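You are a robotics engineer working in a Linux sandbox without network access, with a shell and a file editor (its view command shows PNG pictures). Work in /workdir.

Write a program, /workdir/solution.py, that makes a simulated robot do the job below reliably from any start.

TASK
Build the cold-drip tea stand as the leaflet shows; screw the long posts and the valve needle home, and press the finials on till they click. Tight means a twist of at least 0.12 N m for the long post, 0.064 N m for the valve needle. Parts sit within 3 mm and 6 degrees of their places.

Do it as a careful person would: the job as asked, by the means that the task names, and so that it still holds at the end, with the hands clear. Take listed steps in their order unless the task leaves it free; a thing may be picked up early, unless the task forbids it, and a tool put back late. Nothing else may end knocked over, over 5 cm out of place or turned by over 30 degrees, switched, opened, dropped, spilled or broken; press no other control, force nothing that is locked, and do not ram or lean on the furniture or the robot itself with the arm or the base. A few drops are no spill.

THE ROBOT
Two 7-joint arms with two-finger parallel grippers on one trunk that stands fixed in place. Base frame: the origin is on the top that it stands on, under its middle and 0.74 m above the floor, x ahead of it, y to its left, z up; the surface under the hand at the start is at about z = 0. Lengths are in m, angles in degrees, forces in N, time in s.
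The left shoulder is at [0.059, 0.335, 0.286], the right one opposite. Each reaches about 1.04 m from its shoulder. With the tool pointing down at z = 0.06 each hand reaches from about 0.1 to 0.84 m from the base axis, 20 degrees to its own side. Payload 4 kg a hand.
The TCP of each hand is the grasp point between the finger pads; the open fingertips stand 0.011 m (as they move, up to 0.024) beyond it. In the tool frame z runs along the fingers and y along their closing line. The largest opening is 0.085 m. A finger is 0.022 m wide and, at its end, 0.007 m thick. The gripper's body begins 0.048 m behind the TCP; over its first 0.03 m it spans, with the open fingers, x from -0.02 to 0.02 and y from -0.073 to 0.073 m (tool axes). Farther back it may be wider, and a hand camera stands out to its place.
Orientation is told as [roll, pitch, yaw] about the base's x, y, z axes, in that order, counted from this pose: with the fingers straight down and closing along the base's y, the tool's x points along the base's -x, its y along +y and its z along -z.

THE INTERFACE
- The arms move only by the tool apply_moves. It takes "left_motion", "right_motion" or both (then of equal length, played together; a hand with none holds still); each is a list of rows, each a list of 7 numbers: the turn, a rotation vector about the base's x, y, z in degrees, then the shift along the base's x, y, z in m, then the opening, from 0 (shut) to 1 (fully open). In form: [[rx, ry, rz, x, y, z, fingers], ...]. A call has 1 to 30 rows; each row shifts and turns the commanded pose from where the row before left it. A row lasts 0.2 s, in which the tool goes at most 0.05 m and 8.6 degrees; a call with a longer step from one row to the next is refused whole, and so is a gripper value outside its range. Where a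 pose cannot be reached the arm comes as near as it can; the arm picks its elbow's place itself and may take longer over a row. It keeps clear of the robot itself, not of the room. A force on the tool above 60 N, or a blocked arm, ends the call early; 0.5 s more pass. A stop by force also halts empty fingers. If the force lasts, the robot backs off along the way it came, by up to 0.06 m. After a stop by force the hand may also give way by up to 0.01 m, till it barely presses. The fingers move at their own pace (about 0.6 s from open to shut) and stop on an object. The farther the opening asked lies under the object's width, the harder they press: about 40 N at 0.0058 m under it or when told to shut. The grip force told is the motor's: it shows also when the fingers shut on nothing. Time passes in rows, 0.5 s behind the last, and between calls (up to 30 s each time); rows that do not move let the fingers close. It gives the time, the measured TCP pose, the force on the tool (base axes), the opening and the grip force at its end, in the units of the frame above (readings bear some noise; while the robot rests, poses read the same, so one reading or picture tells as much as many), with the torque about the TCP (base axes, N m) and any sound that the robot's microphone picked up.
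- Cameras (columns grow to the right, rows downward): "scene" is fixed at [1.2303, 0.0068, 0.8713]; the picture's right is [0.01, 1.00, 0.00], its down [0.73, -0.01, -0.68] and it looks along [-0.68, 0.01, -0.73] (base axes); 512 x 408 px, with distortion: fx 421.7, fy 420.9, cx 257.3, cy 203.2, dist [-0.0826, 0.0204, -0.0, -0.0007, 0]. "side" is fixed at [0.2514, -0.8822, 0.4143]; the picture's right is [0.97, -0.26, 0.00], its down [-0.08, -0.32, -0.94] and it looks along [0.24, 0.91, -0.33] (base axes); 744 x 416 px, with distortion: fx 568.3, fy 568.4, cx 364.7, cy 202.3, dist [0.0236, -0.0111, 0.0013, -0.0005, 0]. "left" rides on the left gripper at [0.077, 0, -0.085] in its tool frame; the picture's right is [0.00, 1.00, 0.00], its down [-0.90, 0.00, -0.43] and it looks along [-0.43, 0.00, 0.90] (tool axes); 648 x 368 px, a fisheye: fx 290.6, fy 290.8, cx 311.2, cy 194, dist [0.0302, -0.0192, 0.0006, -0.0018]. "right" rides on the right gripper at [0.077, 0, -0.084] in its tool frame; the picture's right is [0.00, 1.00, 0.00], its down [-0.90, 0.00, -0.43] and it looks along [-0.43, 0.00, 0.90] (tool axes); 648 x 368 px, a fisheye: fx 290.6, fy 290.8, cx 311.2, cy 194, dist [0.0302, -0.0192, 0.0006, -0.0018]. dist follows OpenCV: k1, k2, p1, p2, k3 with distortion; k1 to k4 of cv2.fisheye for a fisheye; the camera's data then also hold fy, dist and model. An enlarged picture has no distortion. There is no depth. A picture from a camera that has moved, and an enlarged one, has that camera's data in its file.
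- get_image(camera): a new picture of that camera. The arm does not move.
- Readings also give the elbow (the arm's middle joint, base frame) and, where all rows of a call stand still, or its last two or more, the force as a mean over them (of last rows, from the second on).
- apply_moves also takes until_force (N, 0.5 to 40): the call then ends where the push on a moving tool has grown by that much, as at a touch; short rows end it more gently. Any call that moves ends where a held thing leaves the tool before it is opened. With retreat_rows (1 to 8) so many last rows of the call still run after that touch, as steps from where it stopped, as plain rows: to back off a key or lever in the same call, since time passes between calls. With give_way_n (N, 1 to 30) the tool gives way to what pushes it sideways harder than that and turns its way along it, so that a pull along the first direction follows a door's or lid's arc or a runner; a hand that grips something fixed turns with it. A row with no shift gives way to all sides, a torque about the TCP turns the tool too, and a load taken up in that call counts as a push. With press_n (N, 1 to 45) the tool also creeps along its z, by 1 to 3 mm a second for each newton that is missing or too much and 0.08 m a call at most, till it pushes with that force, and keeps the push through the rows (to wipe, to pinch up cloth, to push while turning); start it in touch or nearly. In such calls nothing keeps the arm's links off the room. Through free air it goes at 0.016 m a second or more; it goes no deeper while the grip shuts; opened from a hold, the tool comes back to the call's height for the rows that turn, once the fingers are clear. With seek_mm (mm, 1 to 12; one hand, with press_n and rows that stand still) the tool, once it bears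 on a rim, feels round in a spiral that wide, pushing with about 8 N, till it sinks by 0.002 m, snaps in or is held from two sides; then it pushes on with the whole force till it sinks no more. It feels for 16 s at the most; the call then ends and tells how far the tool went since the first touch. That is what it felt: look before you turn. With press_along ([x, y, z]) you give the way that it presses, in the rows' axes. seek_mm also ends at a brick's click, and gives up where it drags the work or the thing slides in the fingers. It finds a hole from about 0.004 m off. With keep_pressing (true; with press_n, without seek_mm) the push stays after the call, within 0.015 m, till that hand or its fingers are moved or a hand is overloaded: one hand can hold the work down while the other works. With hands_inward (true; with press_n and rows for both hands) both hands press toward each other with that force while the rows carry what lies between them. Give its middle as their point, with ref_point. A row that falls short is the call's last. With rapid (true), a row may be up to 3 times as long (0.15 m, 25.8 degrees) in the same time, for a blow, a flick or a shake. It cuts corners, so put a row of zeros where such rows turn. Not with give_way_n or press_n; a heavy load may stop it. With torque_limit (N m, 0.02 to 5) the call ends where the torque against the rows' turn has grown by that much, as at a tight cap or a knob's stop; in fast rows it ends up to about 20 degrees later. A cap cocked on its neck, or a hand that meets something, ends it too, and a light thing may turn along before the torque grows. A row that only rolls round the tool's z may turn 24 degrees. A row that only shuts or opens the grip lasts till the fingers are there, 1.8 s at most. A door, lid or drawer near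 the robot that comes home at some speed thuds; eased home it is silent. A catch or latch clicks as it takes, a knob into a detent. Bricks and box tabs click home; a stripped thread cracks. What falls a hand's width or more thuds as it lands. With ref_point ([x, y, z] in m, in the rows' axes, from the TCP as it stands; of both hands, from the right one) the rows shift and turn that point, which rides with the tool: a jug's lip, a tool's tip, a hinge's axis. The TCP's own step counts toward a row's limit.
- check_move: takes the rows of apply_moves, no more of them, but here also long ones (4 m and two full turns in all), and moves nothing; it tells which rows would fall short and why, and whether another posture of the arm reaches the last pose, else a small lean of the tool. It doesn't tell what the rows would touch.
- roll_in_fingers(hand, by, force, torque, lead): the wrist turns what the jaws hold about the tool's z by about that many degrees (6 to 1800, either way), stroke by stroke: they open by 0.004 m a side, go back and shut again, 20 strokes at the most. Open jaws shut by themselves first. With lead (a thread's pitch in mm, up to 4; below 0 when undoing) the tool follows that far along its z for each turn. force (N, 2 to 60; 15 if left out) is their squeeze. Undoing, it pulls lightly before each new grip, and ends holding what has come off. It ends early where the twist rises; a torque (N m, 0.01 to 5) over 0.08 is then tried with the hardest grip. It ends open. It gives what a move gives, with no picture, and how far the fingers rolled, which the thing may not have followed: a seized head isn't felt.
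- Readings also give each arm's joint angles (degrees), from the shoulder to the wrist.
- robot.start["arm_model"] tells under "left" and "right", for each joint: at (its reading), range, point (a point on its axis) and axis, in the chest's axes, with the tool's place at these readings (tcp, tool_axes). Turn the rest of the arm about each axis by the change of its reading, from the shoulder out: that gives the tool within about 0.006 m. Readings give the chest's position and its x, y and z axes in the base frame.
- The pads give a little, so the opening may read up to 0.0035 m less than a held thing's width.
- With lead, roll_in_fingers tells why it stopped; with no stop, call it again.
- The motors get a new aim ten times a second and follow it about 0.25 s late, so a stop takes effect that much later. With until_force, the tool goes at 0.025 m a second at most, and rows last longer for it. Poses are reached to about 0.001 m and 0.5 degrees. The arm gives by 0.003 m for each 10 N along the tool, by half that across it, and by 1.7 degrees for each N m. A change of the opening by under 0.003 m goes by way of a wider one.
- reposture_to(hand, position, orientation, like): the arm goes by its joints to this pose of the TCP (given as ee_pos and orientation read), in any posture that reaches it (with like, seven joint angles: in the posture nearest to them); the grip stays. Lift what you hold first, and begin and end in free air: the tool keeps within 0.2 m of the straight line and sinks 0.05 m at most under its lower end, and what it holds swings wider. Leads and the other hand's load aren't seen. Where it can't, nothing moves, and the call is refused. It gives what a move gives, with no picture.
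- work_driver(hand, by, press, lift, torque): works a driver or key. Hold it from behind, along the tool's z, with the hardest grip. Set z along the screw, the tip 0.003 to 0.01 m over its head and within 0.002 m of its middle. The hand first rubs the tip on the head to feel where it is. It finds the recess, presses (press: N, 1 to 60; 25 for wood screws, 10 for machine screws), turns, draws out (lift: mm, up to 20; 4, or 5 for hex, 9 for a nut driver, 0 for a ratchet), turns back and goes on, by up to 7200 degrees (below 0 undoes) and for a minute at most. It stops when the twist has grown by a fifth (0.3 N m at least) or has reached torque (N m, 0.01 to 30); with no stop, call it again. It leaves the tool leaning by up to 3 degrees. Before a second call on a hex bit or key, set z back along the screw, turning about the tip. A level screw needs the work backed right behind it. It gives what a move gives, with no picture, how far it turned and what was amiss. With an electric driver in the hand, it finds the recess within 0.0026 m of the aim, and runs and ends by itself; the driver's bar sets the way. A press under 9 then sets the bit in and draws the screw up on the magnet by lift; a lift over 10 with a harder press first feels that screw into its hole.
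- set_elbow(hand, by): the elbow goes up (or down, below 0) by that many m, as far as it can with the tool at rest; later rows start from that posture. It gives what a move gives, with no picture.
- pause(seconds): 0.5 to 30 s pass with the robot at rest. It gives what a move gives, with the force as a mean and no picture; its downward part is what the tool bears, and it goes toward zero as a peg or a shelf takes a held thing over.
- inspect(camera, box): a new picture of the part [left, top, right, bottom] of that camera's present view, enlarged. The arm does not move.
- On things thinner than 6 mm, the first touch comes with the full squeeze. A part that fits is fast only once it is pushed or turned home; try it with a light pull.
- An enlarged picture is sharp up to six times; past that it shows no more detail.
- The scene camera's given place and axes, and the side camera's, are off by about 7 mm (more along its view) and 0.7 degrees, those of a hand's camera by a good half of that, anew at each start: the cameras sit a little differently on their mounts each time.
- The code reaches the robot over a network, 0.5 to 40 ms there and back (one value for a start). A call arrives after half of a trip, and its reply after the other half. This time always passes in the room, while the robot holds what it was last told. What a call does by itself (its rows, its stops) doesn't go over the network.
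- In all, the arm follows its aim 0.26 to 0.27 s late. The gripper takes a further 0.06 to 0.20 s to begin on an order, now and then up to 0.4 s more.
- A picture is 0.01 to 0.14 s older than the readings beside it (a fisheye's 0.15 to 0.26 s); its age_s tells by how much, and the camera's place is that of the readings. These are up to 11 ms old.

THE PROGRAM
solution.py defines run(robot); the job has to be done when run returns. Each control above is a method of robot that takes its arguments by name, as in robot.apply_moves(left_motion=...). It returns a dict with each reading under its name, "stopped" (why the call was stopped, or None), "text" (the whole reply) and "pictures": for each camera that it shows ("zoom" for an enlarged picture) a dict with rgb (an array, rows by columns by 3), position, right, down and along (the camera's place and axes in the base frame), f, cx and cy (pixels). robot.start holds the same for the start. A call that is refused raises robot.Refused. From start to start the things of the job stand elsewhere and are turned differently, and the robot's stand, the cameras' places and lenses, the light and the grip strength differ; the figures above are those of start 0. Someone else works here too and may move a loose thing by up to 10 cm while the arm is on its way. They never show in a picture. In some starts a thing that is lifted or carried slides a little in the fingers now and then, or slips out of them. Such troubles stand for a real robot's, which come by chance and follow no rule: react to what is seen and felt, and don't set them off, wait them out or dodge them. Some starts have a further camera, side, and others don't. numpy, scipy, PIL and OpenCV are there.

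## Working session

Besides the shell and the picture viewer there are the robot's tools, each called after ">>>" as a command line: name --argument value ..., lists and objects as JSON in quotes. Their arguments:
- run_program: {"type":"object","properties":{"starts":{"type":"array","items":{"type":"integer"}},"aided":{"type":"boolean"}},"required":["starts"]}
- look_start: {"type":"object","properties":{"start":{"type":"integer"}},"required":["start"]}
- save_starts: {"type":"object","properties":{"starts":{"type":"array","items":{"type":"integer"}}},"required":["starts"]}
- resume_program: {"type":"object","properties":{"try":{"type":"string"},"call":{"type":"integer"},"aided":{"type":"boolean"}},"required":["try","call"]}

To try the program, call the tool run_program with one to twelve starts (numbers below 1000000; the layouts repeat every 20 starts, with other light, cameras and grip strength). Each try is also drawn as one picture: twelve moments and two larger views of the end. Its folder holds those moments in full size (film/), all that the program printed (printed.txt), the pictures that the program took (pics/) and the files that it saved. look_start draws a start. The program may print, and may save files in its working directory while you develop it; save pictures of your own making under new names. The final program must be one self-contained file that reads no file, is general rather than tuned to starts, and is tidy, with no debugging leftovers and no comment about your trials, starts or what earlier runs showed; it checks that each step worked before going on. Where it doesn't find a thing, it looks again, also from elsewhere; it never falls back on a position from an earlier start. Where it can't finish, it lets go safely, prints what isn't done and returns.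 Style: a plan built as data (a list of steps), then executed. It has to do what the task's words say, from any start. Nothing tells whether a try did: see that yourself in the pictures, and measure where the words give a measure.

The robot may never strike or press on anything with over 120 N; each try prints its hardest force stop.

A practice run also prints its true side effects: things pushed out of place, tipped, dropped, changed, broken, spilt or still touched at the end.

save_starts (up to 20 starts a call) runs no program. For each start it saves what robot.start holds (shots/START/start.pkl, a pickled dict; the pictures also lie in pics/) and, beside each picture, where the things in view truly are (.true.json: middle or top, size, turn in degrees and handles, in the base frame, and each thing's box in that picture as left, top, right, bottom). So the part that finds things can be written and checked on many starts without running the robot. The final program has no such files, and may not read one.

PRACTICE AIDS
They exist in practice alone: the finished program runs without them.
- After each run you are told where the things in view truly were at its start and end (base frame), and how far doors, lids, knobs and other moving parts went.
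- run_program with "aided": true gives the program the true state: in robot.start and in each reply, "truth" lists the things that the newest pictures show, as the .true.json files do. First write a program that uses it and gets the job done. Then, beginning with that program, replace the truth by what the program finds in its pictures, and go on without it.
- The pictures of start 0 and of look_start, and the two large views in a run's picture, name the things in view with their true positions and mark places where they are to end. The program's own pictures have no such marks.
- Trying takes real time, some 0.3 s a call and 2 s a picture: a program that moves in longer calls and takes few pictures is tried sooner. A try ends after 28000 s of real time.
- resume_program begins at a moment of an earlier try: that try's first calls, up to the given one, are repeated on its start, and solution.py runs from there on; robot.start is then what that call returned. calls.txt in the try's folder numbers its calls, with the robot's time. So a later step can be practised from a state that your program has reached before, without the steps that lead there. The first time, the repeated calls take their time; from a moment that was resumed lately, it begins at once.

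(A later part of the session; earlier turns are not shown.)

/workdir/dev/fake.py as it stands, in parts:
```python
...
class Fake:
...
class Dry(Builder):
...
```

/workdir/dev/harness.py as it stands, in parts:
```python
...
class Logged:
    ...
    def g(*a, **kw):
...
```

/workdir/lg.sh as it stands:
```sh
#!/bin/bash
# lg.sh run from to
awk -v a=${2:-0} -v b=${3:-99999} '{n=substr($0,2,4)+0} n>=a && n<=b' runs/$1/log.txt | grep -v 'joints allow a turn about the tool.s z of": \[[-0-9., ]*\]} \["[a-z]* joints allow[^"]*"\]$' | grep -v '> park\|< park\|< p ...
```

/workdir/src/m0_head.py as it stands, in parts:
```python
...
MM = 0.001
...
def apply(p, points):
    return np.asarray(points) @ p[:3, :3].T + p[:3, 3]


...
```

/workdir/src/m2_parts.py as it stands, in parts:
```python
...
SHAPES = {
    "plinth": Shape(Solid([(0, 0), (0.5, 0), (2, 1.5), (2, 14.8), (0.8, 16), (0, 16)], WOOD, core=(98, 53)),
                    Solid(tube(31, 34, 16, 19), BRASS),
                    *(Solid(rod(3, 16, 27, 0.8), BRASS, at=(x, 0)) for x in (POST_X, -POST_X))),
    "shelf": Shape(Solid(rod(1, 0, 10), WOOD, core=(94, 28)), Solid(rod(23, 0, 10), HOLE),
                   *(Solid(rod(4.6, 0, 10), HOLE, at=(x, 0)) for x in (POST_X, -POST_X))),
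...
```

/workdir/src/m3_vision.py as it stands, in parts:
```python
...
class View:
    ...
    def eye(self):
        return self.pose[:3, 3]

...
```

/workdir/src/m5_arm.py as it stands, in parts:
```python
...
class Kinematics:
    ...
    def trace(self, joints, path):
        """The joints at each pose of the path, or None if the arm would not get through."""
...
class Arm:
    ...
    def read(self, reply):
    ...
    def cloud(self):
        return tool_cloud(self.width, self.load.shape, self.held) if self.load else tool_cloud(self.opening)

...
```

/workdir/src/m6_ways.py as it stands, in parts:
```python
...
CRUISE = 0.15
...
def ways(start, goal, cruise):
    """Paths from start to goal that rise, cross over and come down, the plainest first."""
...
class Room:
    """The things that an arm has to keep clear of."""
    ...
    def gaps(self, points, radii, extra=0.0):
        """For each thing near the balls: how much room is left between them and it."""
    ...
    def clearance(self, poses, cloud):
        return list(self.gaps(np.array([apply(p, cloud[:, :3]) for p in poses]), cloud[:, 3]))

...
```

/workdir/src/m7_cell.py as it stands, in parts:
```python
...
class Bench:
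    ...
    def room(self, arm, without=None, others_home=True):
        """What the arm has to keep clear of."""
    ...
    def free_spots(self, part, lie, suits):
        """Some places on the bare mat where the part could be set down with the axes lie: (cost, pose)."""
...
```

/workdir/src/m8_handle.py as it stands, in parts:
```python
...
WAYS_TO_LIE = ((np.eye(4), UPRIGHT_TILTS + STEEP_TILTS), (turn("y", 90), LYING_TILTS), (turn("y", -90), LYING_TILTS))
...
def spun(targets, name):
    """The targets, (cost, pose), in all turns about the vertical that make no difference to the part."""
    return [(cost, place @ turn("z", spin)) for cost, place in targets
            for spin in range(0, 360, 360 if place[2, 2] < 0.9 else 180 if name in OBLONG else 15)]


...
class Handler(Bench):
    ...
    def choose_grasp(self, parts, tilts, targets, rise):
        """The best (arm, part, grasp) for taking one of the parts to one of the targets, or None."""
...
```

```bash
cd /workdir && W=230 ./lg.sh 017_start100 158 205 | head -70
```

```text
[ 158 321.1] apply L n2 d[0. 0. 6.] -> [427.4 -0.6 123.8] [ 0.3 -0.3 29.3] w34.5 g0 F[-0.2 0. -0.1] Tz0.00 
[ 159 325.2] apply L n11 d[-0.8 -0.3 -0.3] {'rapid': True} -> [427.6 -0.9 123.7] [ -0.1 0.6 -112.9] w34.5 g0 F[-0.1 0.2 0.4] Tz-0.03 
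[ 160 326.1] apply L n2 d[-0.3 -2.9 1.3] -> [426.4 -2.6 124.4] [ -0.4 1. -112.7] w21.6 g43 F[-2.7 4. 1.1] Tz-0.01 
[ 161 332.9] apply L n30 d[0. 0. 0.] {'press_n': np.float64(10.0), 'torque_limit': 0.17} -> [430.8 1.9 123.8] [ 0.3 -0.8 39.5] w21.6 g43 F[ 0.3 12.6 11.1] Tz-0.02 
[ 161 332.9] < twist 208 8 10.000 0.170 = [207.797,False]
[ 162 333.8] apply L n2 d[0. 0. 6.] -> [426.8 -3.7 125.1] [ 0.2 -0.1 39. ] w33.4 g0 F[0.3 0.7 0.3] Tz0.00 
[ 163 337.7] apply L n11 d[ 1.1 5.7 -2.7] {'rapid': True} -> [427.8 0.6 122.3] [ 0. 0.2 -110.4] w33.4 g0 F[-0.5 -0.2 -0.3] Tz0.01 
[ 164 338.6] apply L n2 d[-0.1 -1.4 -0.1] -> [428.2 0.3 122.3] [ 0.1 0.2 -110.3] w22.3 g43 F[1.4 2.2 0.2] Tz0.02 
[ 165 345.4] apply L n30 d[0. 0. 0.] {'press_n': np.float64(10.0), 'torque_limit': 0.17} -> [427.8 -0.4 121.6] [-0.2 -0.2 41.6] w22.3 g42 F[-0.9 1.9 9.7] Tz0.02 
[ 165 345.4] < twist 208 8 10.000 0.170 = [208.100,False]
[ 166 346.4] apply L n2 d[0. 0. 6.] -> [427.8 -0.5 121.4] [-0.2 -0.2 41.6] w34.5 g0 F[-0.5 0. -0.2] Tz-0.05 
[ 167 350.3] apply L n11 d[0.1 2.4 0.8] {'rapid': True} -> [427.7 1.9 121.8] [ 0.4 0.2 -106.2] w34.5 g0 F[ 0.7 -0.2 0.6] Tz-0.02 
[ 168 351.2] apply L n2 d[-0.2 -0.1 -0.6] -> [428.4 1.6 122.2] [ 0.6 0.2 -106.2] w21.6 g42 F[ 2.9 0.1 -0.2] Tz0.00 
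[ 169 358.1] apply L n30 d[0. 0. 0.] {'press_n': np.float64(10.0), 'torque_limit': 0.17} -> [426.9 -1.4 121.3] [-0.2 0.3 45.8] w21.6 g43 F[-2.2 -3.4 11.1] Tz0.00 
[ 169 358.1] < twist 208 8 10.000 0.170 = [207.995,False]
[ 170 359.0] apply L n2 d[0. 0. 6.] -> [427.8 2.8 121.5] [ 0.2 -0.1 45.8] w33.0 g0 F[0.1 0.7 0.2] Tz-0.01 
[ 171 363.1] apply L n11 d[1. 3.4 1.1] {'rapid': True} -> [428.9 6. 122.3] [ 0.1 -0.6 -98.4] w33.0 g0 F[-0.3 0.4 -0.6] Tz0.02 
[ 172 364.0] apply L n2 d[ 1. 4. -0.1] -> [429.4 7.8 122.4] [ 0. -1.2 -98.5] w22.3 g42 F[-0.3 -2.5 -0.1] Tz-0.02 
[ 173 372.0] apply L n30 d[0. 0. 0.] {'press_n': np.float64(10.0), 'torque_limit': 0.17} -> [418.2 -0.7 121.5] [ 0.3 1. 53.1] w22.3 g43 F[-18. -11.2 10.6] Tz0.11 
[ 173 372.0] < twist 208 8 10.000 0.170 = [208.395,False]
[ 174 373.0] apply L n2 d[0. 0. 6.] -> [429.3 10.1 122.6] [ 0.1 -0.3 53.6] w34.5 g0 F[-0.1 0. -0.3] Tz0.03 
[ 175 377.0] apply L n11 d[-1.4 -8.1 -0.2] {'rapid': True} -> [428.1 1. 121.3] [ -0.1 0.3 -96.1] w34.5 g0 F[-1.1 0.9 0.8] Tz-0.01 
[ 176 378.0] apply L n2 d[ 0.2 -1. -1.1] -> [423.7 -0.4 121.5] [ -0.6 0.2 -96.3] w22.0 g43 F[-9.4 0.3 2.3] Tz0.06 
[ 177 384.8] apply L n30 d[0. 0. 0.] {'press_n': np.float64(10.0), 'torque_limit': 0.17} -> [426.1 4.5 120.8] [ 0.5 -0.3 56.3] w21.6 g43 F[-7.1 7.2 9. ] Tz0.15 
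[ 177 384.8] < twist 208 8 10.000 0.170 = [207.397,False]
[ 178 385.7] apply L n2 d[0. 0. 6.] -> [428.6 0.3 123.3] [ 0.2 0.1 55.8] w33.3 g0 F[ 0.9 -0.4 0. ] Tz0.01 
[ 179 389.6] apply L n11 d[ 1.8 -2.5 1.6] {'rapid': True} -> [430.1 -2.6 125.8] [ -0.5 0.5 -100.4] w33.5 g1 F[-1.7 0.2 1.1] Tz-0.05 
[ 180 390.4] apply L n1 d[-2.2 4.6 -3.4] -> [428.6 2.2 121.8] [ 0.1 -0.3 -99.7] w33.4 g0 F[ 0.2 0.2 -0.1] Tz-0.02 
[ 181 391.3] apply L n2 d[ 0.7 0.2 -0.6] -> [425. 2.8 121.7] [ -0.3 -0.4 -99.7] w21.6 g43 F[-8.2 2.1 4.1] Tz0.01 
[ 182 393.0] apply L n30 d[0. 0. 0.] {'press_n': np.float64(10.0), 'torque_limit': 0.17} -> [425. 2.8 121.6] [ -0.2 -0.8 -101.7] w21.6 g43 F[-0.5 0.7 1.2] Tz-0.15 STOP  6 (left hand): the torque grew by the amount asked; the comma
[ 182 393.0] < twist 208 8 10.000 0.170 = [2.002,True]
[ 183 394.1] apply L n2 d[0. 0. 0.] -> [425. 2.8 121.5] [ -0.2 -0.8 -101.2] w33.2 g0 F[ 0.1 -1. 0.2] Tz0.00 
[ 184 395.4] apply L n3 d[ 2.9 -0.8 0.8] {'rapid': True} -> [427.6 2.3 121.8] [ 0.1 0.1 -68.9] w33.2 g0 F[-0.2 -0.7 0.8] Tz-0.05 
[ 185 396.4] apply L n2 d[-0.3 0.3 -0.6] -> [425.2 1.4 122.1] [ -0.3 0.1 -69. ] w22.2 g43 F[-3.6 -1.3 1.6] Tz-0.02 
[ 186 398.0] apply L n30 d[0. 0. 0.] {'press_n': np.float64(10.0), 'torque_limit': 0.17} -> [425.1 1.4 122. ] [ -0.2 0. -69.8] w22.2 g43 F[-0.2 0.3 0.8] Tz-0.17 STOP  6 (left hand): the torque grew by the amount asked; the command
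[ 186 398.0] < twist 208 3 10.000 0.170 = [0.801,True]
[ 186 398.0] < screw_home = None
[ 186 398.0] > check_fit job(st4 m0 t1458)
[ 187 399.4] apply L n2 d[0. 0. 0.] -> [425.1 1.4 122. ] [ -0.2 0. -69.8] w34.5 g0 F[ 0.6 -0.2 -0.4] Tz-0.01 
[ 188 402.1] apply L n11 d[ 0. 0. 98.] -> [425.3 1.7 220.4] [ -0.2 0. -69.8] w34.5 g0 F[-0.4 0. 0. ] Tz0.00 
[ 190 403.3] apply L n3 d[ 16.6 -36.2 5. ] -> [443.5 -33.8 225.3] [ -0.2 0. -69.7] w34.5 g0 F[-0.5 0.9 0.2] Tz0.03 
[ 191 403.3] look left [428. 3. 150.] r110 dist175 f404
[ 191 403.3] fit measure_stand q0.81 d [-0.7 -1.4 -0.1] rot [-0. 0. -0.5]
[ 191 403.3] < measure_seat job(st4 m0 t1458) view191 (427.8,2.7,30.0 h-47.1) = (426.7,1.8,26.0 h42.5)
[ 191 403.3] fit check_fit q0.94 d [-1.1 -0.7 0. ] rot [-0. -0.1 -0. ]
[ 191 403.3] < check_fit = None
[ 191 403.3] truth long post [-0.6 0.9 -0. ] yaw 42.0 tilt 0 z [0.026, 0.146]
[ 191 403.3] < carry_out = True cpu5.3
[ 191 403.3] > carry_out coaster@0,16
[ 191 403.3] > fetch job(st0 m0 t0)
[ 191 403.3] < choose_grasp [coaster(802.1,95.9,10.0 h-0.3)s0.53] list7 list24 0.020 = None
[ 191 403.3] > reposition coaster(802.1,95.9,10.0 h-0.3)s0.53
[ 191 403.3] < choose_grasp [coaster(802.1,95.9,10.0 h-0.3)s0.53] list15 list192 0.040 = None cpu146.7
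[ 191 403.3] < choose_grasp [coaster(802.1,95.9,10.0 h-0.3)s0.53] list10 list20 0.040 = [right,coaster(802.1,95.9,10.0 h-0.3)s0.53,Grasp(t-50 o76 held(12.2,0.0,21.3 z=(-0.766,0.000,-0.643) h180.0))] cpu1.3
[ 191 403.3] > pick right coaster(802.1,95.9,10.0 h-0.3)s0.53 Grasp(t-50 o76 held(12.2,0.0,21.3 z=(-0.766,0.000,-0.643) h180.0))
[ 193 436.8] apply L n14 d[ 30. 489.4 166.8] -> [471. 453.3 392.2] [ 0. 0.1 -163. ] w34.5 g0 F[-0.1 -0.7 0.2] Tz-0.02 
[ 194 440.5] repos L n1 d[0 0 0] -> [471.4 454.4 392.1] [ 0. 0. -162.8] w34.5 g0 F[ 0.2 -0.3 1.4] Tz0.03 
[ 196 445.9] apply R n24 d[ 326.2 542.9 -293.7] -> [800. 90.1 98.1] [ 0. -49.7 60.1] w75.8 g0 F[ 0.4 -0.8 -0.5] Tz0.01 
[ 197 445.9] look right [802. 96. 16.] r50 dist154 f808
[ 197 445.9] fit confirm q0.96 d [-0. -0.1 -0.1] rot [ 0. -0. -0.]
[ 197 445.9] < confirm right coaster(802.1,95.9,10.0 h-0.3)s0.53 = True
[ 197 445.9] truth cork coaster [0.9 1.3 0.1] yaw 104.0 tilt 0 z [0.01, 0.022]
[ 198 449.5] apply R n15 d[ -2.2 -3.8 -65.1] {'until_force': 4.0} -> [798.5 85.8 34. ] [ 0.2 -50.1 60.4] w75.8 g0 F[ 0.3 0.3 -0.4] Tz0.01 
[ 199 451.0] apply R n2 d[ 0.7 -0.5 1. ] -> [799.2 85.9 34.9] [ 0.3 -50.1 60.3] w58.0 g43 F[-0.9 -0.7 -0.2] Tz0.00 
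[ 200 453.1] apply R n8 d[ 0. 0. 65.] -> [798.8 85.5 101. ] [ 0.2 -50.2 60.4] w58.0 g43 F[-0.2 -0.3 0.9] Tz-0.01 
[ 200 453.1] > set_down right list20
[ 202 460.7] apply R n30 d[-286.6 -131.9 88.2] -> [513.4 -47.6 187.9] [ -29.5 24.2 -122. ] w58.0 g43 F[-0.1 -0.3 -0.1] Tz-0.03 
[ 203 464.3] apply R n15 d[-110.2 -50.7 -100. ] -> [402.5 -99.7 86.4] [ 0.3 40. -44.9] w58.0 g43 F[ 0.4 0.5 -0.3] Tz0.02 
[ 204 464.3] look right [360. -55. 59.] r110 dist164 f375
[ 204 464.3] fit measure_load q0.93 d [ 0.6 -0.6 -0.3] rot [0.4 0.5 0. ]
```

```bash
cd /workdir && grep -rhi "fell short\|fall short\|falls short\|could not reach\|came as near" runs/*/*.txt | sed 's/^\[[^]]*\] *//' | cut -c1-420 | sed 's/[0-9.]\+/N/g' | sort | uniq -c | sort -rn | head -12; echo; grep -h -B1 -A12 "blocked" runs/017_start107/texts.txt | cut -c1-250 | head -40; W=230 ./lg.sh 017_start107 48 56 | head -30
```

```text
      4 left hand would fall short: row N (row N: joint N at its end (N is at the shoulder); short by N m and N degrees; no clear posture reaches the last pose from here) ['stopped', 'text', 'left hand would fall short', 'truth', 'pictures']
      2 left hand would fall short: row N (row N: joint N, N at its end (N is at the shoulder); short by N m and N degrees; no clear posture reaches the last pose from here) ['stopped', 'text', 'left hand would fall short', 'truth', 'pictures']
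      2 finial: the left arm did not get through (it fell short)
      2 SAY finial: the left arm did not get through (it fell short)

stops so far: 1
stopped in row 8 (left hand): the arm was blocked; the commanded pose is now the measured one 

[ 48 87.9] apply R n15 d[-167.6 -408.1 171.8] -> [ 472.6 -456.4 392.4] [ -0.1 -0.1 162.8] w85.2 g0 F[0.1 0.1 0.1] Tz0.01 
[ 49 90.1] repos R n1 d[0 0 0] -> [ 471.5 -454.9 391.2] [ -0.1 -0.1 162.9] w85.2 g0 F[-0.2 0.3 0.1] Tz0.03 
[ 51 94.2] apply L n18 d[ 235.7 -436.1 -281.2] -> [707. 17.8 109.8] [ 0.3 10. 167.3] w85.3 g0 F[ 0. 0.2 -1.3] Tz0.03 
[ 52 94.2] look left [702. 20. 24.] r133 dist198 f414
[ 52 94.2] fit confirm q0.89 d [ 0.5 -0.2 -0.1] rot [-0. 0. 0.1]
[ 52 94.2] < confirm left plinth(702.3,19.6,10.0 h40.7)s1.00 = True
[ 52 94.2] truth stand plinth [ 1.2 -1.4 0.6] yaw 41.0 tilt 0 z [0.01, 0.037]
[ 53 97.7] apply L n14 d[ -1. 1.4 -64.4] {'until_force': 4.0} -> [705.7 19.1 45.9] [ -0.2 9.9 167.3] w85.3 g0 F[ 0.1 -0.6 -0.3] Tz0.03 
[ 54 99.1] apply L n2 d[-0.3 -0.1 0.5] -> [705.3 17.8 47.5] [ -0.1 9.9 167.2] w65.7 g43 F[ 0.5 -2.1 0.7] Tz0.17 
[ 55 101.8] apply L n8 d[ 0. 0. 65.] -> [690.8 28. 52.5] [ -1.9 5.6 166.8] w65.4 g41 F[ 0.2 0. -12. ] Tz-0.05 STOP  8 (left hand): the arm was blocked; the commanded pose is now the measured one
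[ 55 101.8] extra {'stops so far': 1} ['stops so far: 1']
[ 55 101.8] < reposition TROUBLE the left arm did not get through ( 8 (left hand): the arm was blocked; the commanded pose is now the measured one)
[ 55 101.8] < lay_plinth TROUBLE the left arm did not get through ( 8 (left hand): the arm was blocked; the commanded pose is now the measured one)
[ 55 101.8] SAY plinth: the left arm did not get through ( 8 (left hand): the arm was blocked; the commanded pose is now the measured one)
[ 55 101.8] > put_back left
[ 55 101.8] < put_back TROUBLE there is no place to set it down
[ 55 101.8] SAY plinth: there is no place to set it down
[ 55 101.8] > put_back left
[ 55 101.8] < put_back TROUBLE there is no place to set it down
[ 55 101.8] SAY plinth: there is no place to set it down
[ 55 101.8] > put_back left
[ 55 101.8] < put_back TROUBLE there is no place to set it down
[ 55 101.8] SAY plinth: there is no place to set it down
[ 55 101.8] > put_back left
[ 55 101.8] < put_back TROUBLE there is no place to set it down
[ 55 101.8] SAY plinth: there is no place to set it down
[ 55 101.8] > put_back left
[ 55 101.8] < put_back TROUBLE there is no place to set it down
[ 55 101.8] SAY plinth: there is no place to set it down
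[ 55 101.8] > put_back left
```

```bash
cd /workdir && ls runs/017_start107 runs/017_start107/film; cat runs/017_start107/texts.txt | cut -c1-200 | tail -32; W=230 ./lg.sh 017_start107 45 48 | tail -12
```

```text
runs/017_start107:
calls.txt
film
film.png
log.txt
pics
printed.txt
solution.py
texts.txt
views.pkl

runs/017_start107/film:
00_0s.png
01_10s.png
02_16s.png
03_28s.png
04_34s.png
05_40s.png
06_46s.png
07_54s.png
08_60s.png
09_90s.png
10_98s.png
11_102s.png
55 clock: 101.8
left_ee_pos: [0.6908, 0.028, 0.0525]
left_orientation: [-1.9, 5.6, 166.8]
left_force: [0.2, 0.0, -12.0]
left_torque: [-0.03, -0.21, -0.05]
left_grip_width: 0.0654
left_gripper_force: 41.4
left_joint angles: [29.4, 63.9, 7.2, 46.7, -3.7, 64.6, -11.9]
left_elbow: [0.3917, 0.1472, 0.4689]
right_ee_pos: [0.4716, -0.4548, 0.3912]
right_orientation: [-0.1, -0.1, 162.9]
right_force: [-0.1, -0.1, -0.2]
right_torque: [-0.06, 0.0, 0.03]
right_grip_width: 0.0852
right_gripper_force: 0.0
right_joint angles: [-17.6, 16.1, -0.8, 72.0, 0.1, 92.0, -0.3]
right_elbow: [0.1666, -0.3714, 0.6878]
left joints allow a turn about the tool's z of: [210.0, -180.0]
chest position: [0.0001, 0.0, 0.2857]
chest axes: [[1.0, 0.0, -0.0002], [0.0, 1.0, 0.0], [0.0002, 0.0, 1.0]]
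stops so far: 1
stopped in row 8 (left hand): the arm was blocked; the commanded pose is now the measured one 

[ 46 59.9] shelf(434.2,-242.5,20.0 h42.9)s0.52 tilt0
[ 46 59.9] finial(120.4,-171.9,-0.0 h-0.1)s0.67 tilt0
[ 46 59.9] finial(108.5,-107.4,-0.0 h0.1)s0.56 tilt0
[ 46 59.9] tank(669.1,196.6,10.0 h-0.1)s0.58 tilt0
[ 46 59.9] needle(770.6,226.5,10.1 z=(0.005,-0.030,1.000) h-0.0)s0.64 tilt2
[ 46 59.9] lid(829.9,255.7,6.2 z=(0.189,0.191,0.963) h-1.0)s0.73 tilt16
[ 46 59.9] < get_bearings = None cpu24.1
[ 46 59.9] > lay_plinth 
[ 46 59.9] > reposition plinth(702.3,19.6,10.0 h40.7)s1.00 .
[ 46 59.9] < choose_grasp [plinth(702.3,19.6,10.0 h40.7)s1.00] list15 list10 0.040 = [left,plinth(702.3,19.6,10.0 h40.7)s1.00,Grasp(t10 o85 held(-11.5,0.0,34.0 z=(0.174,0.000,-0.985) h180.0))]
[ 46 59.9] > pick left plinth(702.3,19.6,10.0 h40.7)s1.00 Grasp(t10 o85 held(-11.5,0.0,34.0 z=(0.174,0.000,-0.985) h180.0))
[ 48 87.9] apply R n15 d[-167.6 -408.1 171.8] -> [ 472.6 -456.4 392.4] [ -0.1 -0.1 162.8] w85.2 g0 F[0.1 0.1 0.1] Tz0.01 
```

View /workdir/runs/017_start107/film.png

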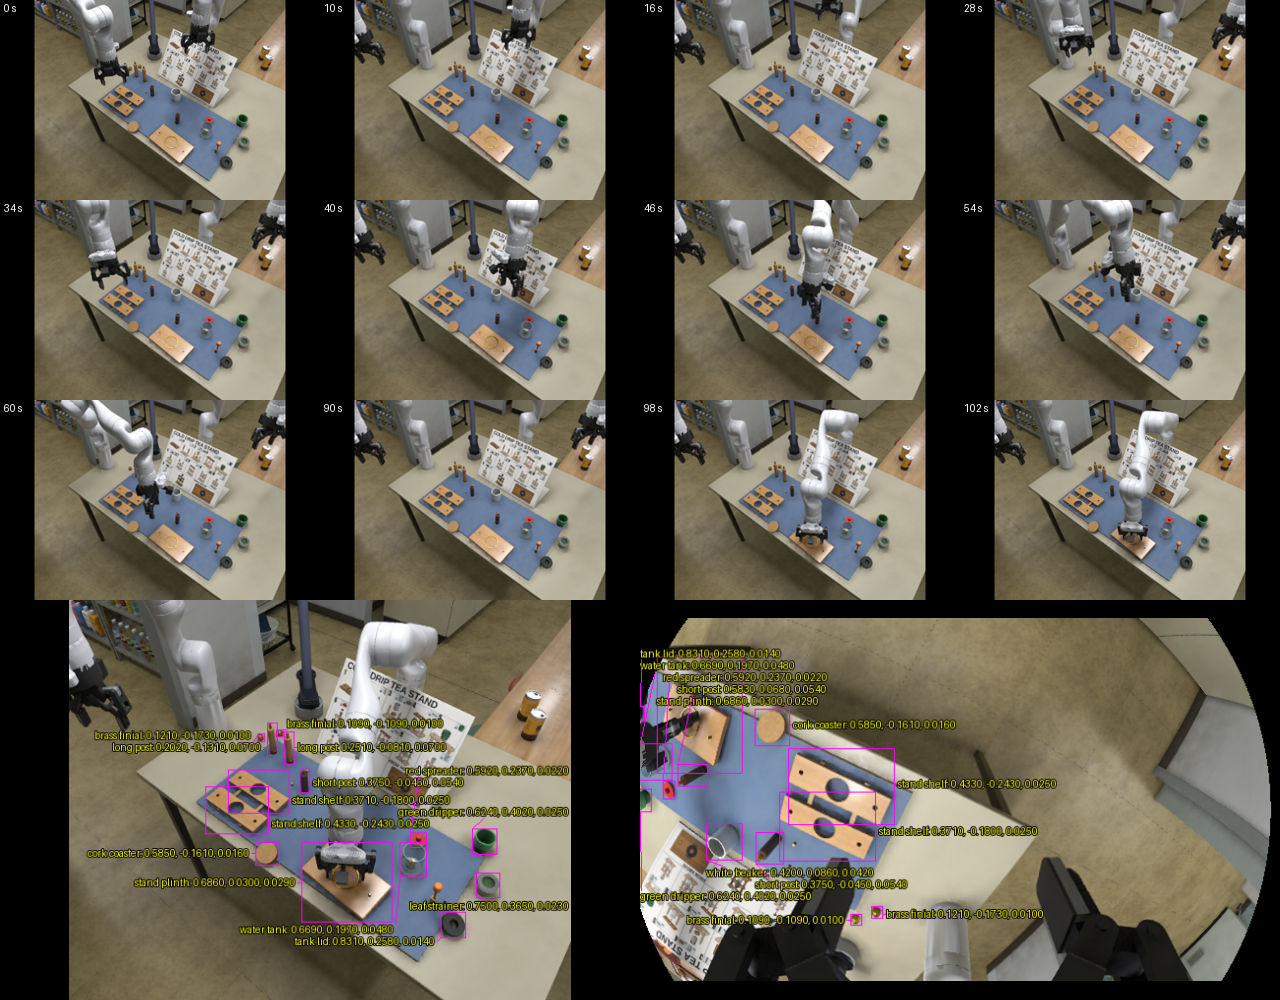

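```bash
cd /workdir && cat > dev/ck.py <<'E'
# load a checkpoint offline: b = ck('runs/X/ckNN_n.pkl')
exec(open('/workdir/dev/fake.py').read().split("if __name__")[0])
def ck(path):
    class L(pickle.Unpickler):
        def persistent_load(s,i): return None if i[0] in('view','robot') else globals()[i[1]] if i[0]=='class' else SHAPES[i[1]]
    d=L(open(path,'rb')).load(); i=int(path.split('start')[1].split('/')[0])%20
    R=Fake(i); b=Dry(R,i); b.__dict__.update(d); b.log=['']
    for a in b.arms:
        a.robot=R; R.K[a.hand]=a.model; R.q[a.hand]=a.joints.copy(); R.cmd[a.hand]=a.aim.copy()
    return b
def explain(room,model,joints,start,goal,cloud,then=(),n=12):
    cruise = CRUISE - min(np.min(cloud[:, :3] @ p[2, :3]) for p in (start, goal))
    ends = [min(room.clearance([p], cloud), default=room.FAR) - 2 * MM for p in (start, goal)]
    print('  route',np.degrees(joints).round(),start[:3,3],start[:3,2],'->',goal[:3,3],goal[:3,2],'ends',np.round(ends,4))
    for k,(spin,path) in enumerate(itertools.islice(ways(start,goal,cruise),n)):
        post=model.trace(joints,[*path,*then])
        if post is None:
            m=max(j for j in range(len(path)+len(then)) if model.trace(joints,[*path,*then][:j]) is not None)
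            print('   ',k,round(spin),'stuck',m,'of',len(path),'+',len(then),np.degrees(([joints]+model.trace(joints,[*path,*then][:m]))[-1]).round()); continue
        points = np.array([apply(p, cloud[:, :3]) for p in [start,*path]]); safe=.015
        for end, gap in zip((points[0], points[-1]), ends): safe = np.minimum(safe, gap + 0.2 * np.linalg.norm(points - end, axis=2))
        bones = np.array([model.bones(j) for j in post[::2] + post[-1:]]); out=[]
        for th in room.things:
            rr=Room([th]); g=list(rr.gaps(points,cloud[:,3]+safe)); gb=list(rr.gaps(bones,.055,extra=.04))
            if g and g[0]<0: out.append(f'{th.name} {g[0]*1000:.1f}')
            if gb and gb[0]<0: out.append(f'bone:{th.name} {gb[0]*1000:.1f}')
        print('   ',k,round(spin),out)
def watch(limit=2,n=12):
    _r=Room.route; cnt=[0]
    def route(s,model,joints,start,goal,cloud,then=(),accept=None):
        r=_r(s,model,joints,start,goal,cloud,then,accept)
        if not r:
            explain(s,model,joints,start,goal,cloud,then,n); cnt[0]+=1
            if cnt[0]>=limit: sys.exit()
        return r
    Room.route=route
E
ls runs/017_start100/ck* runs/017_start102/ck1* runs/017_start115/ck0[3]* runs/017_start119/ck1[5]*
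cat > /tmp/q.py <<'E'
exec(open('/workdir/dev/ck.py').read())
b=ck(glob.glob('/workdir/runs/017_start100/ck03*')[0]); watch(3,6)
p=[t for t in b.loose if t.name=='coaster'][0]
spots=spun(b.free_spots(p,np.eye(4),anywhere),'coaster')
print(b.choose_grasp([p],WAYS_TO_LIE[0][1],spots,.04))
E
OMP_NUM_THREADS=1 timeout 300 python3 /tmp/q.py
```

```text
runs/017_start100/ck01_86.pkl
runs/017_start100/ck02_135.pkl
runs/017_start100/ck03_191.pkl
runs/017_start102/ck10_311.pkl
runs/017_start102/ck11_330.pkl
runs/017_start102/ck12_350.pkl
runs/017_start115/ck03_172.pkl
runs/017_start119/ck15_695.pkl
  route [  38.   77.   82.   46.  -82.   75. -157.] [0.803  0.0956 0.1016] [ 0.3309 -0.0865 -0.9397] -> [ 0.3846 -0.0294  0.0766] [ 0.3304  0.0885 -0.9397] ends [0.018  0.0101]
    0 -28 stuck 7 of 18 + 4 [  64.   68.   91.   76.  -74.   78. -162.]
    1 332 ['long post -16.8', 'bone:mast -78.8']
    2 -28 stuck 6 of 18 + 4 [  63.   68.   91.   75.  -75.   78. -162.]
    3 332 ['long post -16.8', 'bone:mast -82.3']
    4 -28 stuck 8 of 17 + 4 [  67.   67.   92.   79.  -74.   77. -163.]
    5 332 ['long post -25.5', 'bone:mast -80.3']
  route [  38.   77.   82.   46.  -82.   75. -157.] [0.803  0.0956 0.1016] [ 0.3309 -0.0865 -0.9397] -> [ 0.374  -0.011   0.0766] [ 0.2418  0.2418 -0.9397] ends [0.018  0.0119]
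    0 -57 stuck 4 of 19 + 4 [  43.   70.   86.   50.  -78.   81. -163.]
    1 303 ['long post -17.3', 'bone:mast -81.0']
    2 -57 stuck 2 of 18 + 4 [  49.   73.   85.   60.  -79.   77. -162.]
    3 303 ['long post -17.8', 'bone:mast -79.8']
    4 -57 stuck 4 of 17 + 4 [  43.   70.   86.   50.  -78.   81. -163.]
    5 303 ['long post -23.8', 'bone:mast -81.0']
  route [  38.   77.   82.   46.  -82.   75. -157.] [0.803  0.0956 0.1016] [ 0.3309 -0.0865 -0.9397] -> [ 0.3805 -0.0195  0.0766] [ 0.2962  0.171  -0.9397] ends [0.018  0.0089]
    0 -42 stuck 5 of 18 + 4 [  51.   69.   88.   61.  -76.   80. -163.]
    1 318 ['long post -14.0', 'bone:mast -86.0']
    2 -42 stuck 3 of 18 + 4 [  53.   71.   87.   66.  -78.   77. -162.]
    3 318 ['long post -16.0', 'bone:mast -89.8']
    4 -42 stuck 5 of 17 + 4 [  49.   69.   87.   59.  -77.   80. -162.]
    5 318 ['long post -25.5', 'bone:mast -86.3']
```

```bash
cd /workdir && W=250 ./lg.sh 017_start102 350 361 | head -32; echo; W=250 ./lg.sh 017_start119 286 300 | head -40
```

```text
[ 350 683.3] look right [516. 99. 216.] r110 dist165 f406
[ 350 683.3] fit measure_stand q0.69 d [-0.1 0.3 0. ] rot [-0. -0. 0.1]
[ 350 683.3] fit measure_stand q0.79 d [ 0. -0.2 -0. ] rot [-0. -0. 0.1]
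[ 350 683.3] fit measure_seat q0.57 d [-0.1 -0.1 0. ] rot [ 0. -0. 0.]
[ 350 683.3] fit measure_seat q0.68 d [ 0. 0.1 -0. ] rot [-0. 0. 0.]
[ 350 683.3] < measure_seat job(st2 m0 t0) view350 (515.8,99.2,206.0 h135.0) = (515.1,99.6,206.0 h135.1)
[ 350 683.3] fit check_fit q0.92 d [-0.5 0.9 1.1] rot [0.4 0.6 0.3]
[ 350 683.3] < check_fit = None
[ 350 683.3] truth stand shelf [ 1.4 -0.5 0. ] yaw -45.0 tilt 0 z [0.206, 0.216]
[ 350 683.3] < carry_out = True cpu1.7
[ 350 683.3] > carry_out finial@75,206
[ 350 683.3] > fetch job(st0 m0 t0)
[ 350 683.3] < choose_grasp [finial(325.9,28.7,10.0 h-0.0)s0.81] list7 list24 0.022 = [left,finial(325.9,28.7,10.0 h-0.0)s0.81,Grasp(t0 o40 held(0.0,0.0,26.7 z=(0.000,0.000,-1.000) h180.0))] cpu1.0
[ 350 683.3] > pick left finial(325.9,28.7,10.0 h-0.0)s0.81 Grasp(t0 o40 held(0.0,0.0,26.7 z=(0.000,0.000,-1.000) h180.0))
[ 352 688.7] apply R n16 d[ -15.9 -581.9 100.6] -> [ 471. -454.7 392.1] [ 0.4 0.2 162.9] w70.0 g0 F[-0.7 -0.6 -0.2] Tz0.00 
[ 354 692.6] apply L n17 d[-145.7 -426. -290. ] -> [326.6 28. 101.3] [ 0. -0.4 -165.7] w39.8 g0 F[-0.5 0.2 -0.3] Tz0.00 
[ 355 692.6] look left [326. 29. 20.] r35 dist187 f1525
[ 355 692.6] fit confirm q1.00 d [-0.6 -0.5 0. ] rot [-0. -0. -0.]
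[ 355 692.6] < confirm left finial(325.9,28.7,10.0 h-0.0)s0.81 = True
[ 355 692.6] truth brass finial [-0.3 0.8 -0. ] yaw 36.0 tilt 0 z [0.01, 0.03]
[ 356 696.0] apply L n14 d[ -1.3 -0.8 -64.5] {'until_force': 4.0} -> [324.1 27.6 37. ] [ 0.1 0. -166.2] w39.8 g0 F[-0.8 0.4 -0.3] Tz0.00 
[ 357 697.0] apply L n2 d[-1.2 0.4 0.2] -> [323. 27.7 37.9] [ 0.1 0. -166.2] w22.0 g25 F[ 0.5 -0.4 0.2] Tz0.00 
[ 358 699.1] apply L n8 d[ 0. 0. 65.] -> [322.8 27.4 102.4] [ 0.2 0. -166.2] w22.0 g25 F[ 0.1 -0.5 0.1] Tz-0.02 
[ 358 699.1] > insert job(st0 m0 t0)
[ 360 701.5] apply L n9 d[ 97.8 114.2 163.9] -> [421. 141.1 266.5] [ 0.2 0.1 -165.5] w22.0 g25 F[-0.7 0.5 0.6] Tz-0.03 
[ 361 701.5] look left [463. 153. 237.] r110 dist124 f324
[ 361 701.5] fit measure_load q0.50 d [-0.3 -0.2 0.4] rot [ 0. -0. 0.]
[ 361 701.5] fit <genexpr> q0.50 d [-0.3 -0.2 0.4] rot [ 0. -0. 0.]
[ 361 701.5] fit <genexpr> q0.67 d [ 0. -0. -0.1] rot [ 0. -0.1 0. ]
[ 361 701.5] fit <genexpr> q0.56 d [-0.3 -0.2 0.4] rot [-0. 0. 0.]
[ 361 701.5] fit <genexpr> q0.60 d [-0.2 0. 0.1] rot [ 0. -0. -0.]
[ 361 701.5] fit <genexpr> q0.80 d [ 0.1 0. -0.1] rot [-0.1 0.1 0. ]

[ 286 560.0] apply L n7 d[ 0. 0. -32.] {'until_force': 4.0} -> [344.3 -39.5 44.5] [ 0.3 30.8 -164.9] w57.4 g33 F[-0.5 -0.1 0. ] Tz0.01 
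[ 287 561.9] apply L n11 d[ 0. 0. -20.] {'until_force': np.float64(3.6)} -> [343.7 -39.6 36.8] [ 0.3 30.8 -165. ] w57.4 g33 F[ 0.5 -0.1 0.6] Tz-0.02 STOP  7 (left hand)
[ 288 563.0] apply L n2 d[0. 0. 0.] -> [344.1 -39.1 36.8] [ 0.2 30.9 -164.8] w69.2 g0 F[1.6 2.4 0.8] Tz0.11 
[ 289 565.1] apply L n8 d[ 0. 0. 65.] -> [343.4 -40.1 101.5] [ 0.3 30.8 -164.9] w69.2 g0 F[-0.8 -0.1 -0.3] Tz0.00 
[ 289 565.1] < set_down = None
[ 289 565.1] < reposition = None cpu4.2
[ 289 565.1] < choose_grasp [coaster(346.3,-39.3,10.0 h-165.0)s0.73] list7 list24 0.020 = [left,coaster(346.3,-39.3,10.0 h-165.0)s0.73,Grasp(t0 o76 held(-0.5,0.0,23.8 z=(0.000,0.000,-1.000) h180.0))] cpu2.7
[ 289 565.1] > pick left coaster(346.3,-39.3,10.0 h-165.0)s0.73 Grasp(t0 o76 held(-0.5,0.0,23.8 z=(0.000,0.000,-1.000) h180.0))
[ 291 570.2] apply L n9 d[ 3. 0.2 -3. ] -> [346.9 -40.2 99.5] [ -0.1 0.2 163. ] w76.4 g0 F[ 0. 0.1 -0.6] Tz0.00 
[ 292 570.2] look left [346. -39. 16.] r50 dist192 f1193
[ 292 570.2] fit confirm q1.00 d [0. 0.2 0.1] rot [ 0. 0. -0.]
[ 292 570.2] < confirm left coaster(346.3,-39.3,10.0 h-165.0)s0.73 = True
[ 292 570.2] truth cork coaster [ 0.7 0.1 -0.1] yaw 120.0 tilt 0 z [0.01, 0.022]
[ 293 573.8] apply L n15 d[ -0.1 1. -65.7] {'until_force': 4.0} -> [346.5 -39.2 33.3] [ -0.5 -0.2 162.5] w76.4 g0 F[-0.5 -1.3 -0.3] Tz-0.01 
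[ 294 575.3] apply L n2 d[-0.3 0. -0.5] -> [346.8 -38.7 32.8] [ -0.6 -0.6 162.4] w58.0 g33 F[-0.2 0.1 0.2] Tz0.02 
[ 295 577.4] apply L n8 d[ 0. 0. 65.] -> [346.8 -38.7 98.4] [ -0.6 -0.6 162.4] w58.0 g33 F[ 0.2 0.4 -0.3] Tz-0.01 
[ 295 577.4] > insert job(st0 m0 t0)
[ 295 577.4] < hover TROUBLE there is no way to its place
[ 295 577.4] < insert TROUBLE there is no way to its place
[ 295 577.4] SAY coaster: there is no way to its place
[ 295 577.4] > insert job(st0 m1 t0)
[ 295 577.4] < hover TROUBLE there is no way to its place
[ 295 577.4] < insert TROUBLE there is no way to its place
[ 295 577.4] SAY coaster: there is no way to its place
[ 295 577.4] > put_back left
[ 295 577.4] > set_down left list192
[ 297 579.9] apply L n3 d[-35.8 19. -25.6] -> [310.2 -19.4 73.4] [ -0.7 -0.7 149.6] w58.0 g33 F[-0.6 -0.2 -0.5] Tz0.01 
[ 298 579.9] look left [345. -40. 36.] r110 dist134 f324
[ 298 579.9] fit measure_load q0.94 d [-0.3 -0.6 -0.5] rot [-0.1 0.5 0. ]
[ 298 579.9] held (-0.1,0.7,23.2 z=(-0.004,-0.016,-1.000) h179.7)
[ 298 579.9] truth cork coaster [ 1.3 -0.4 0.8] yaw 108.0 tilt 0 z [0.05, 0.063]
[ 298 579.9] < hover left list192 0.040 = [(345.0,-40.0,10.0 h150.0),view298]
[ 299 582.1] apply L n8 d[ 34.7 -19.6 0.5] {'until_force': 4.0} -> [345.1 -39.6 72.3] [ -1.1 -0.6 149.7] w58.0 g33 F[ 0.5 -0.2 1. ] Tz0.00 
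[ 300 584.0] apply L n7 d[ 0. 0. -32.] {'until_force': 4.0} -> [344.9 -39.3 40.3] [ -1.1 -0.6 149.6] w58.0 g33 F[0. 0. 0.1] Tz0.01 
```

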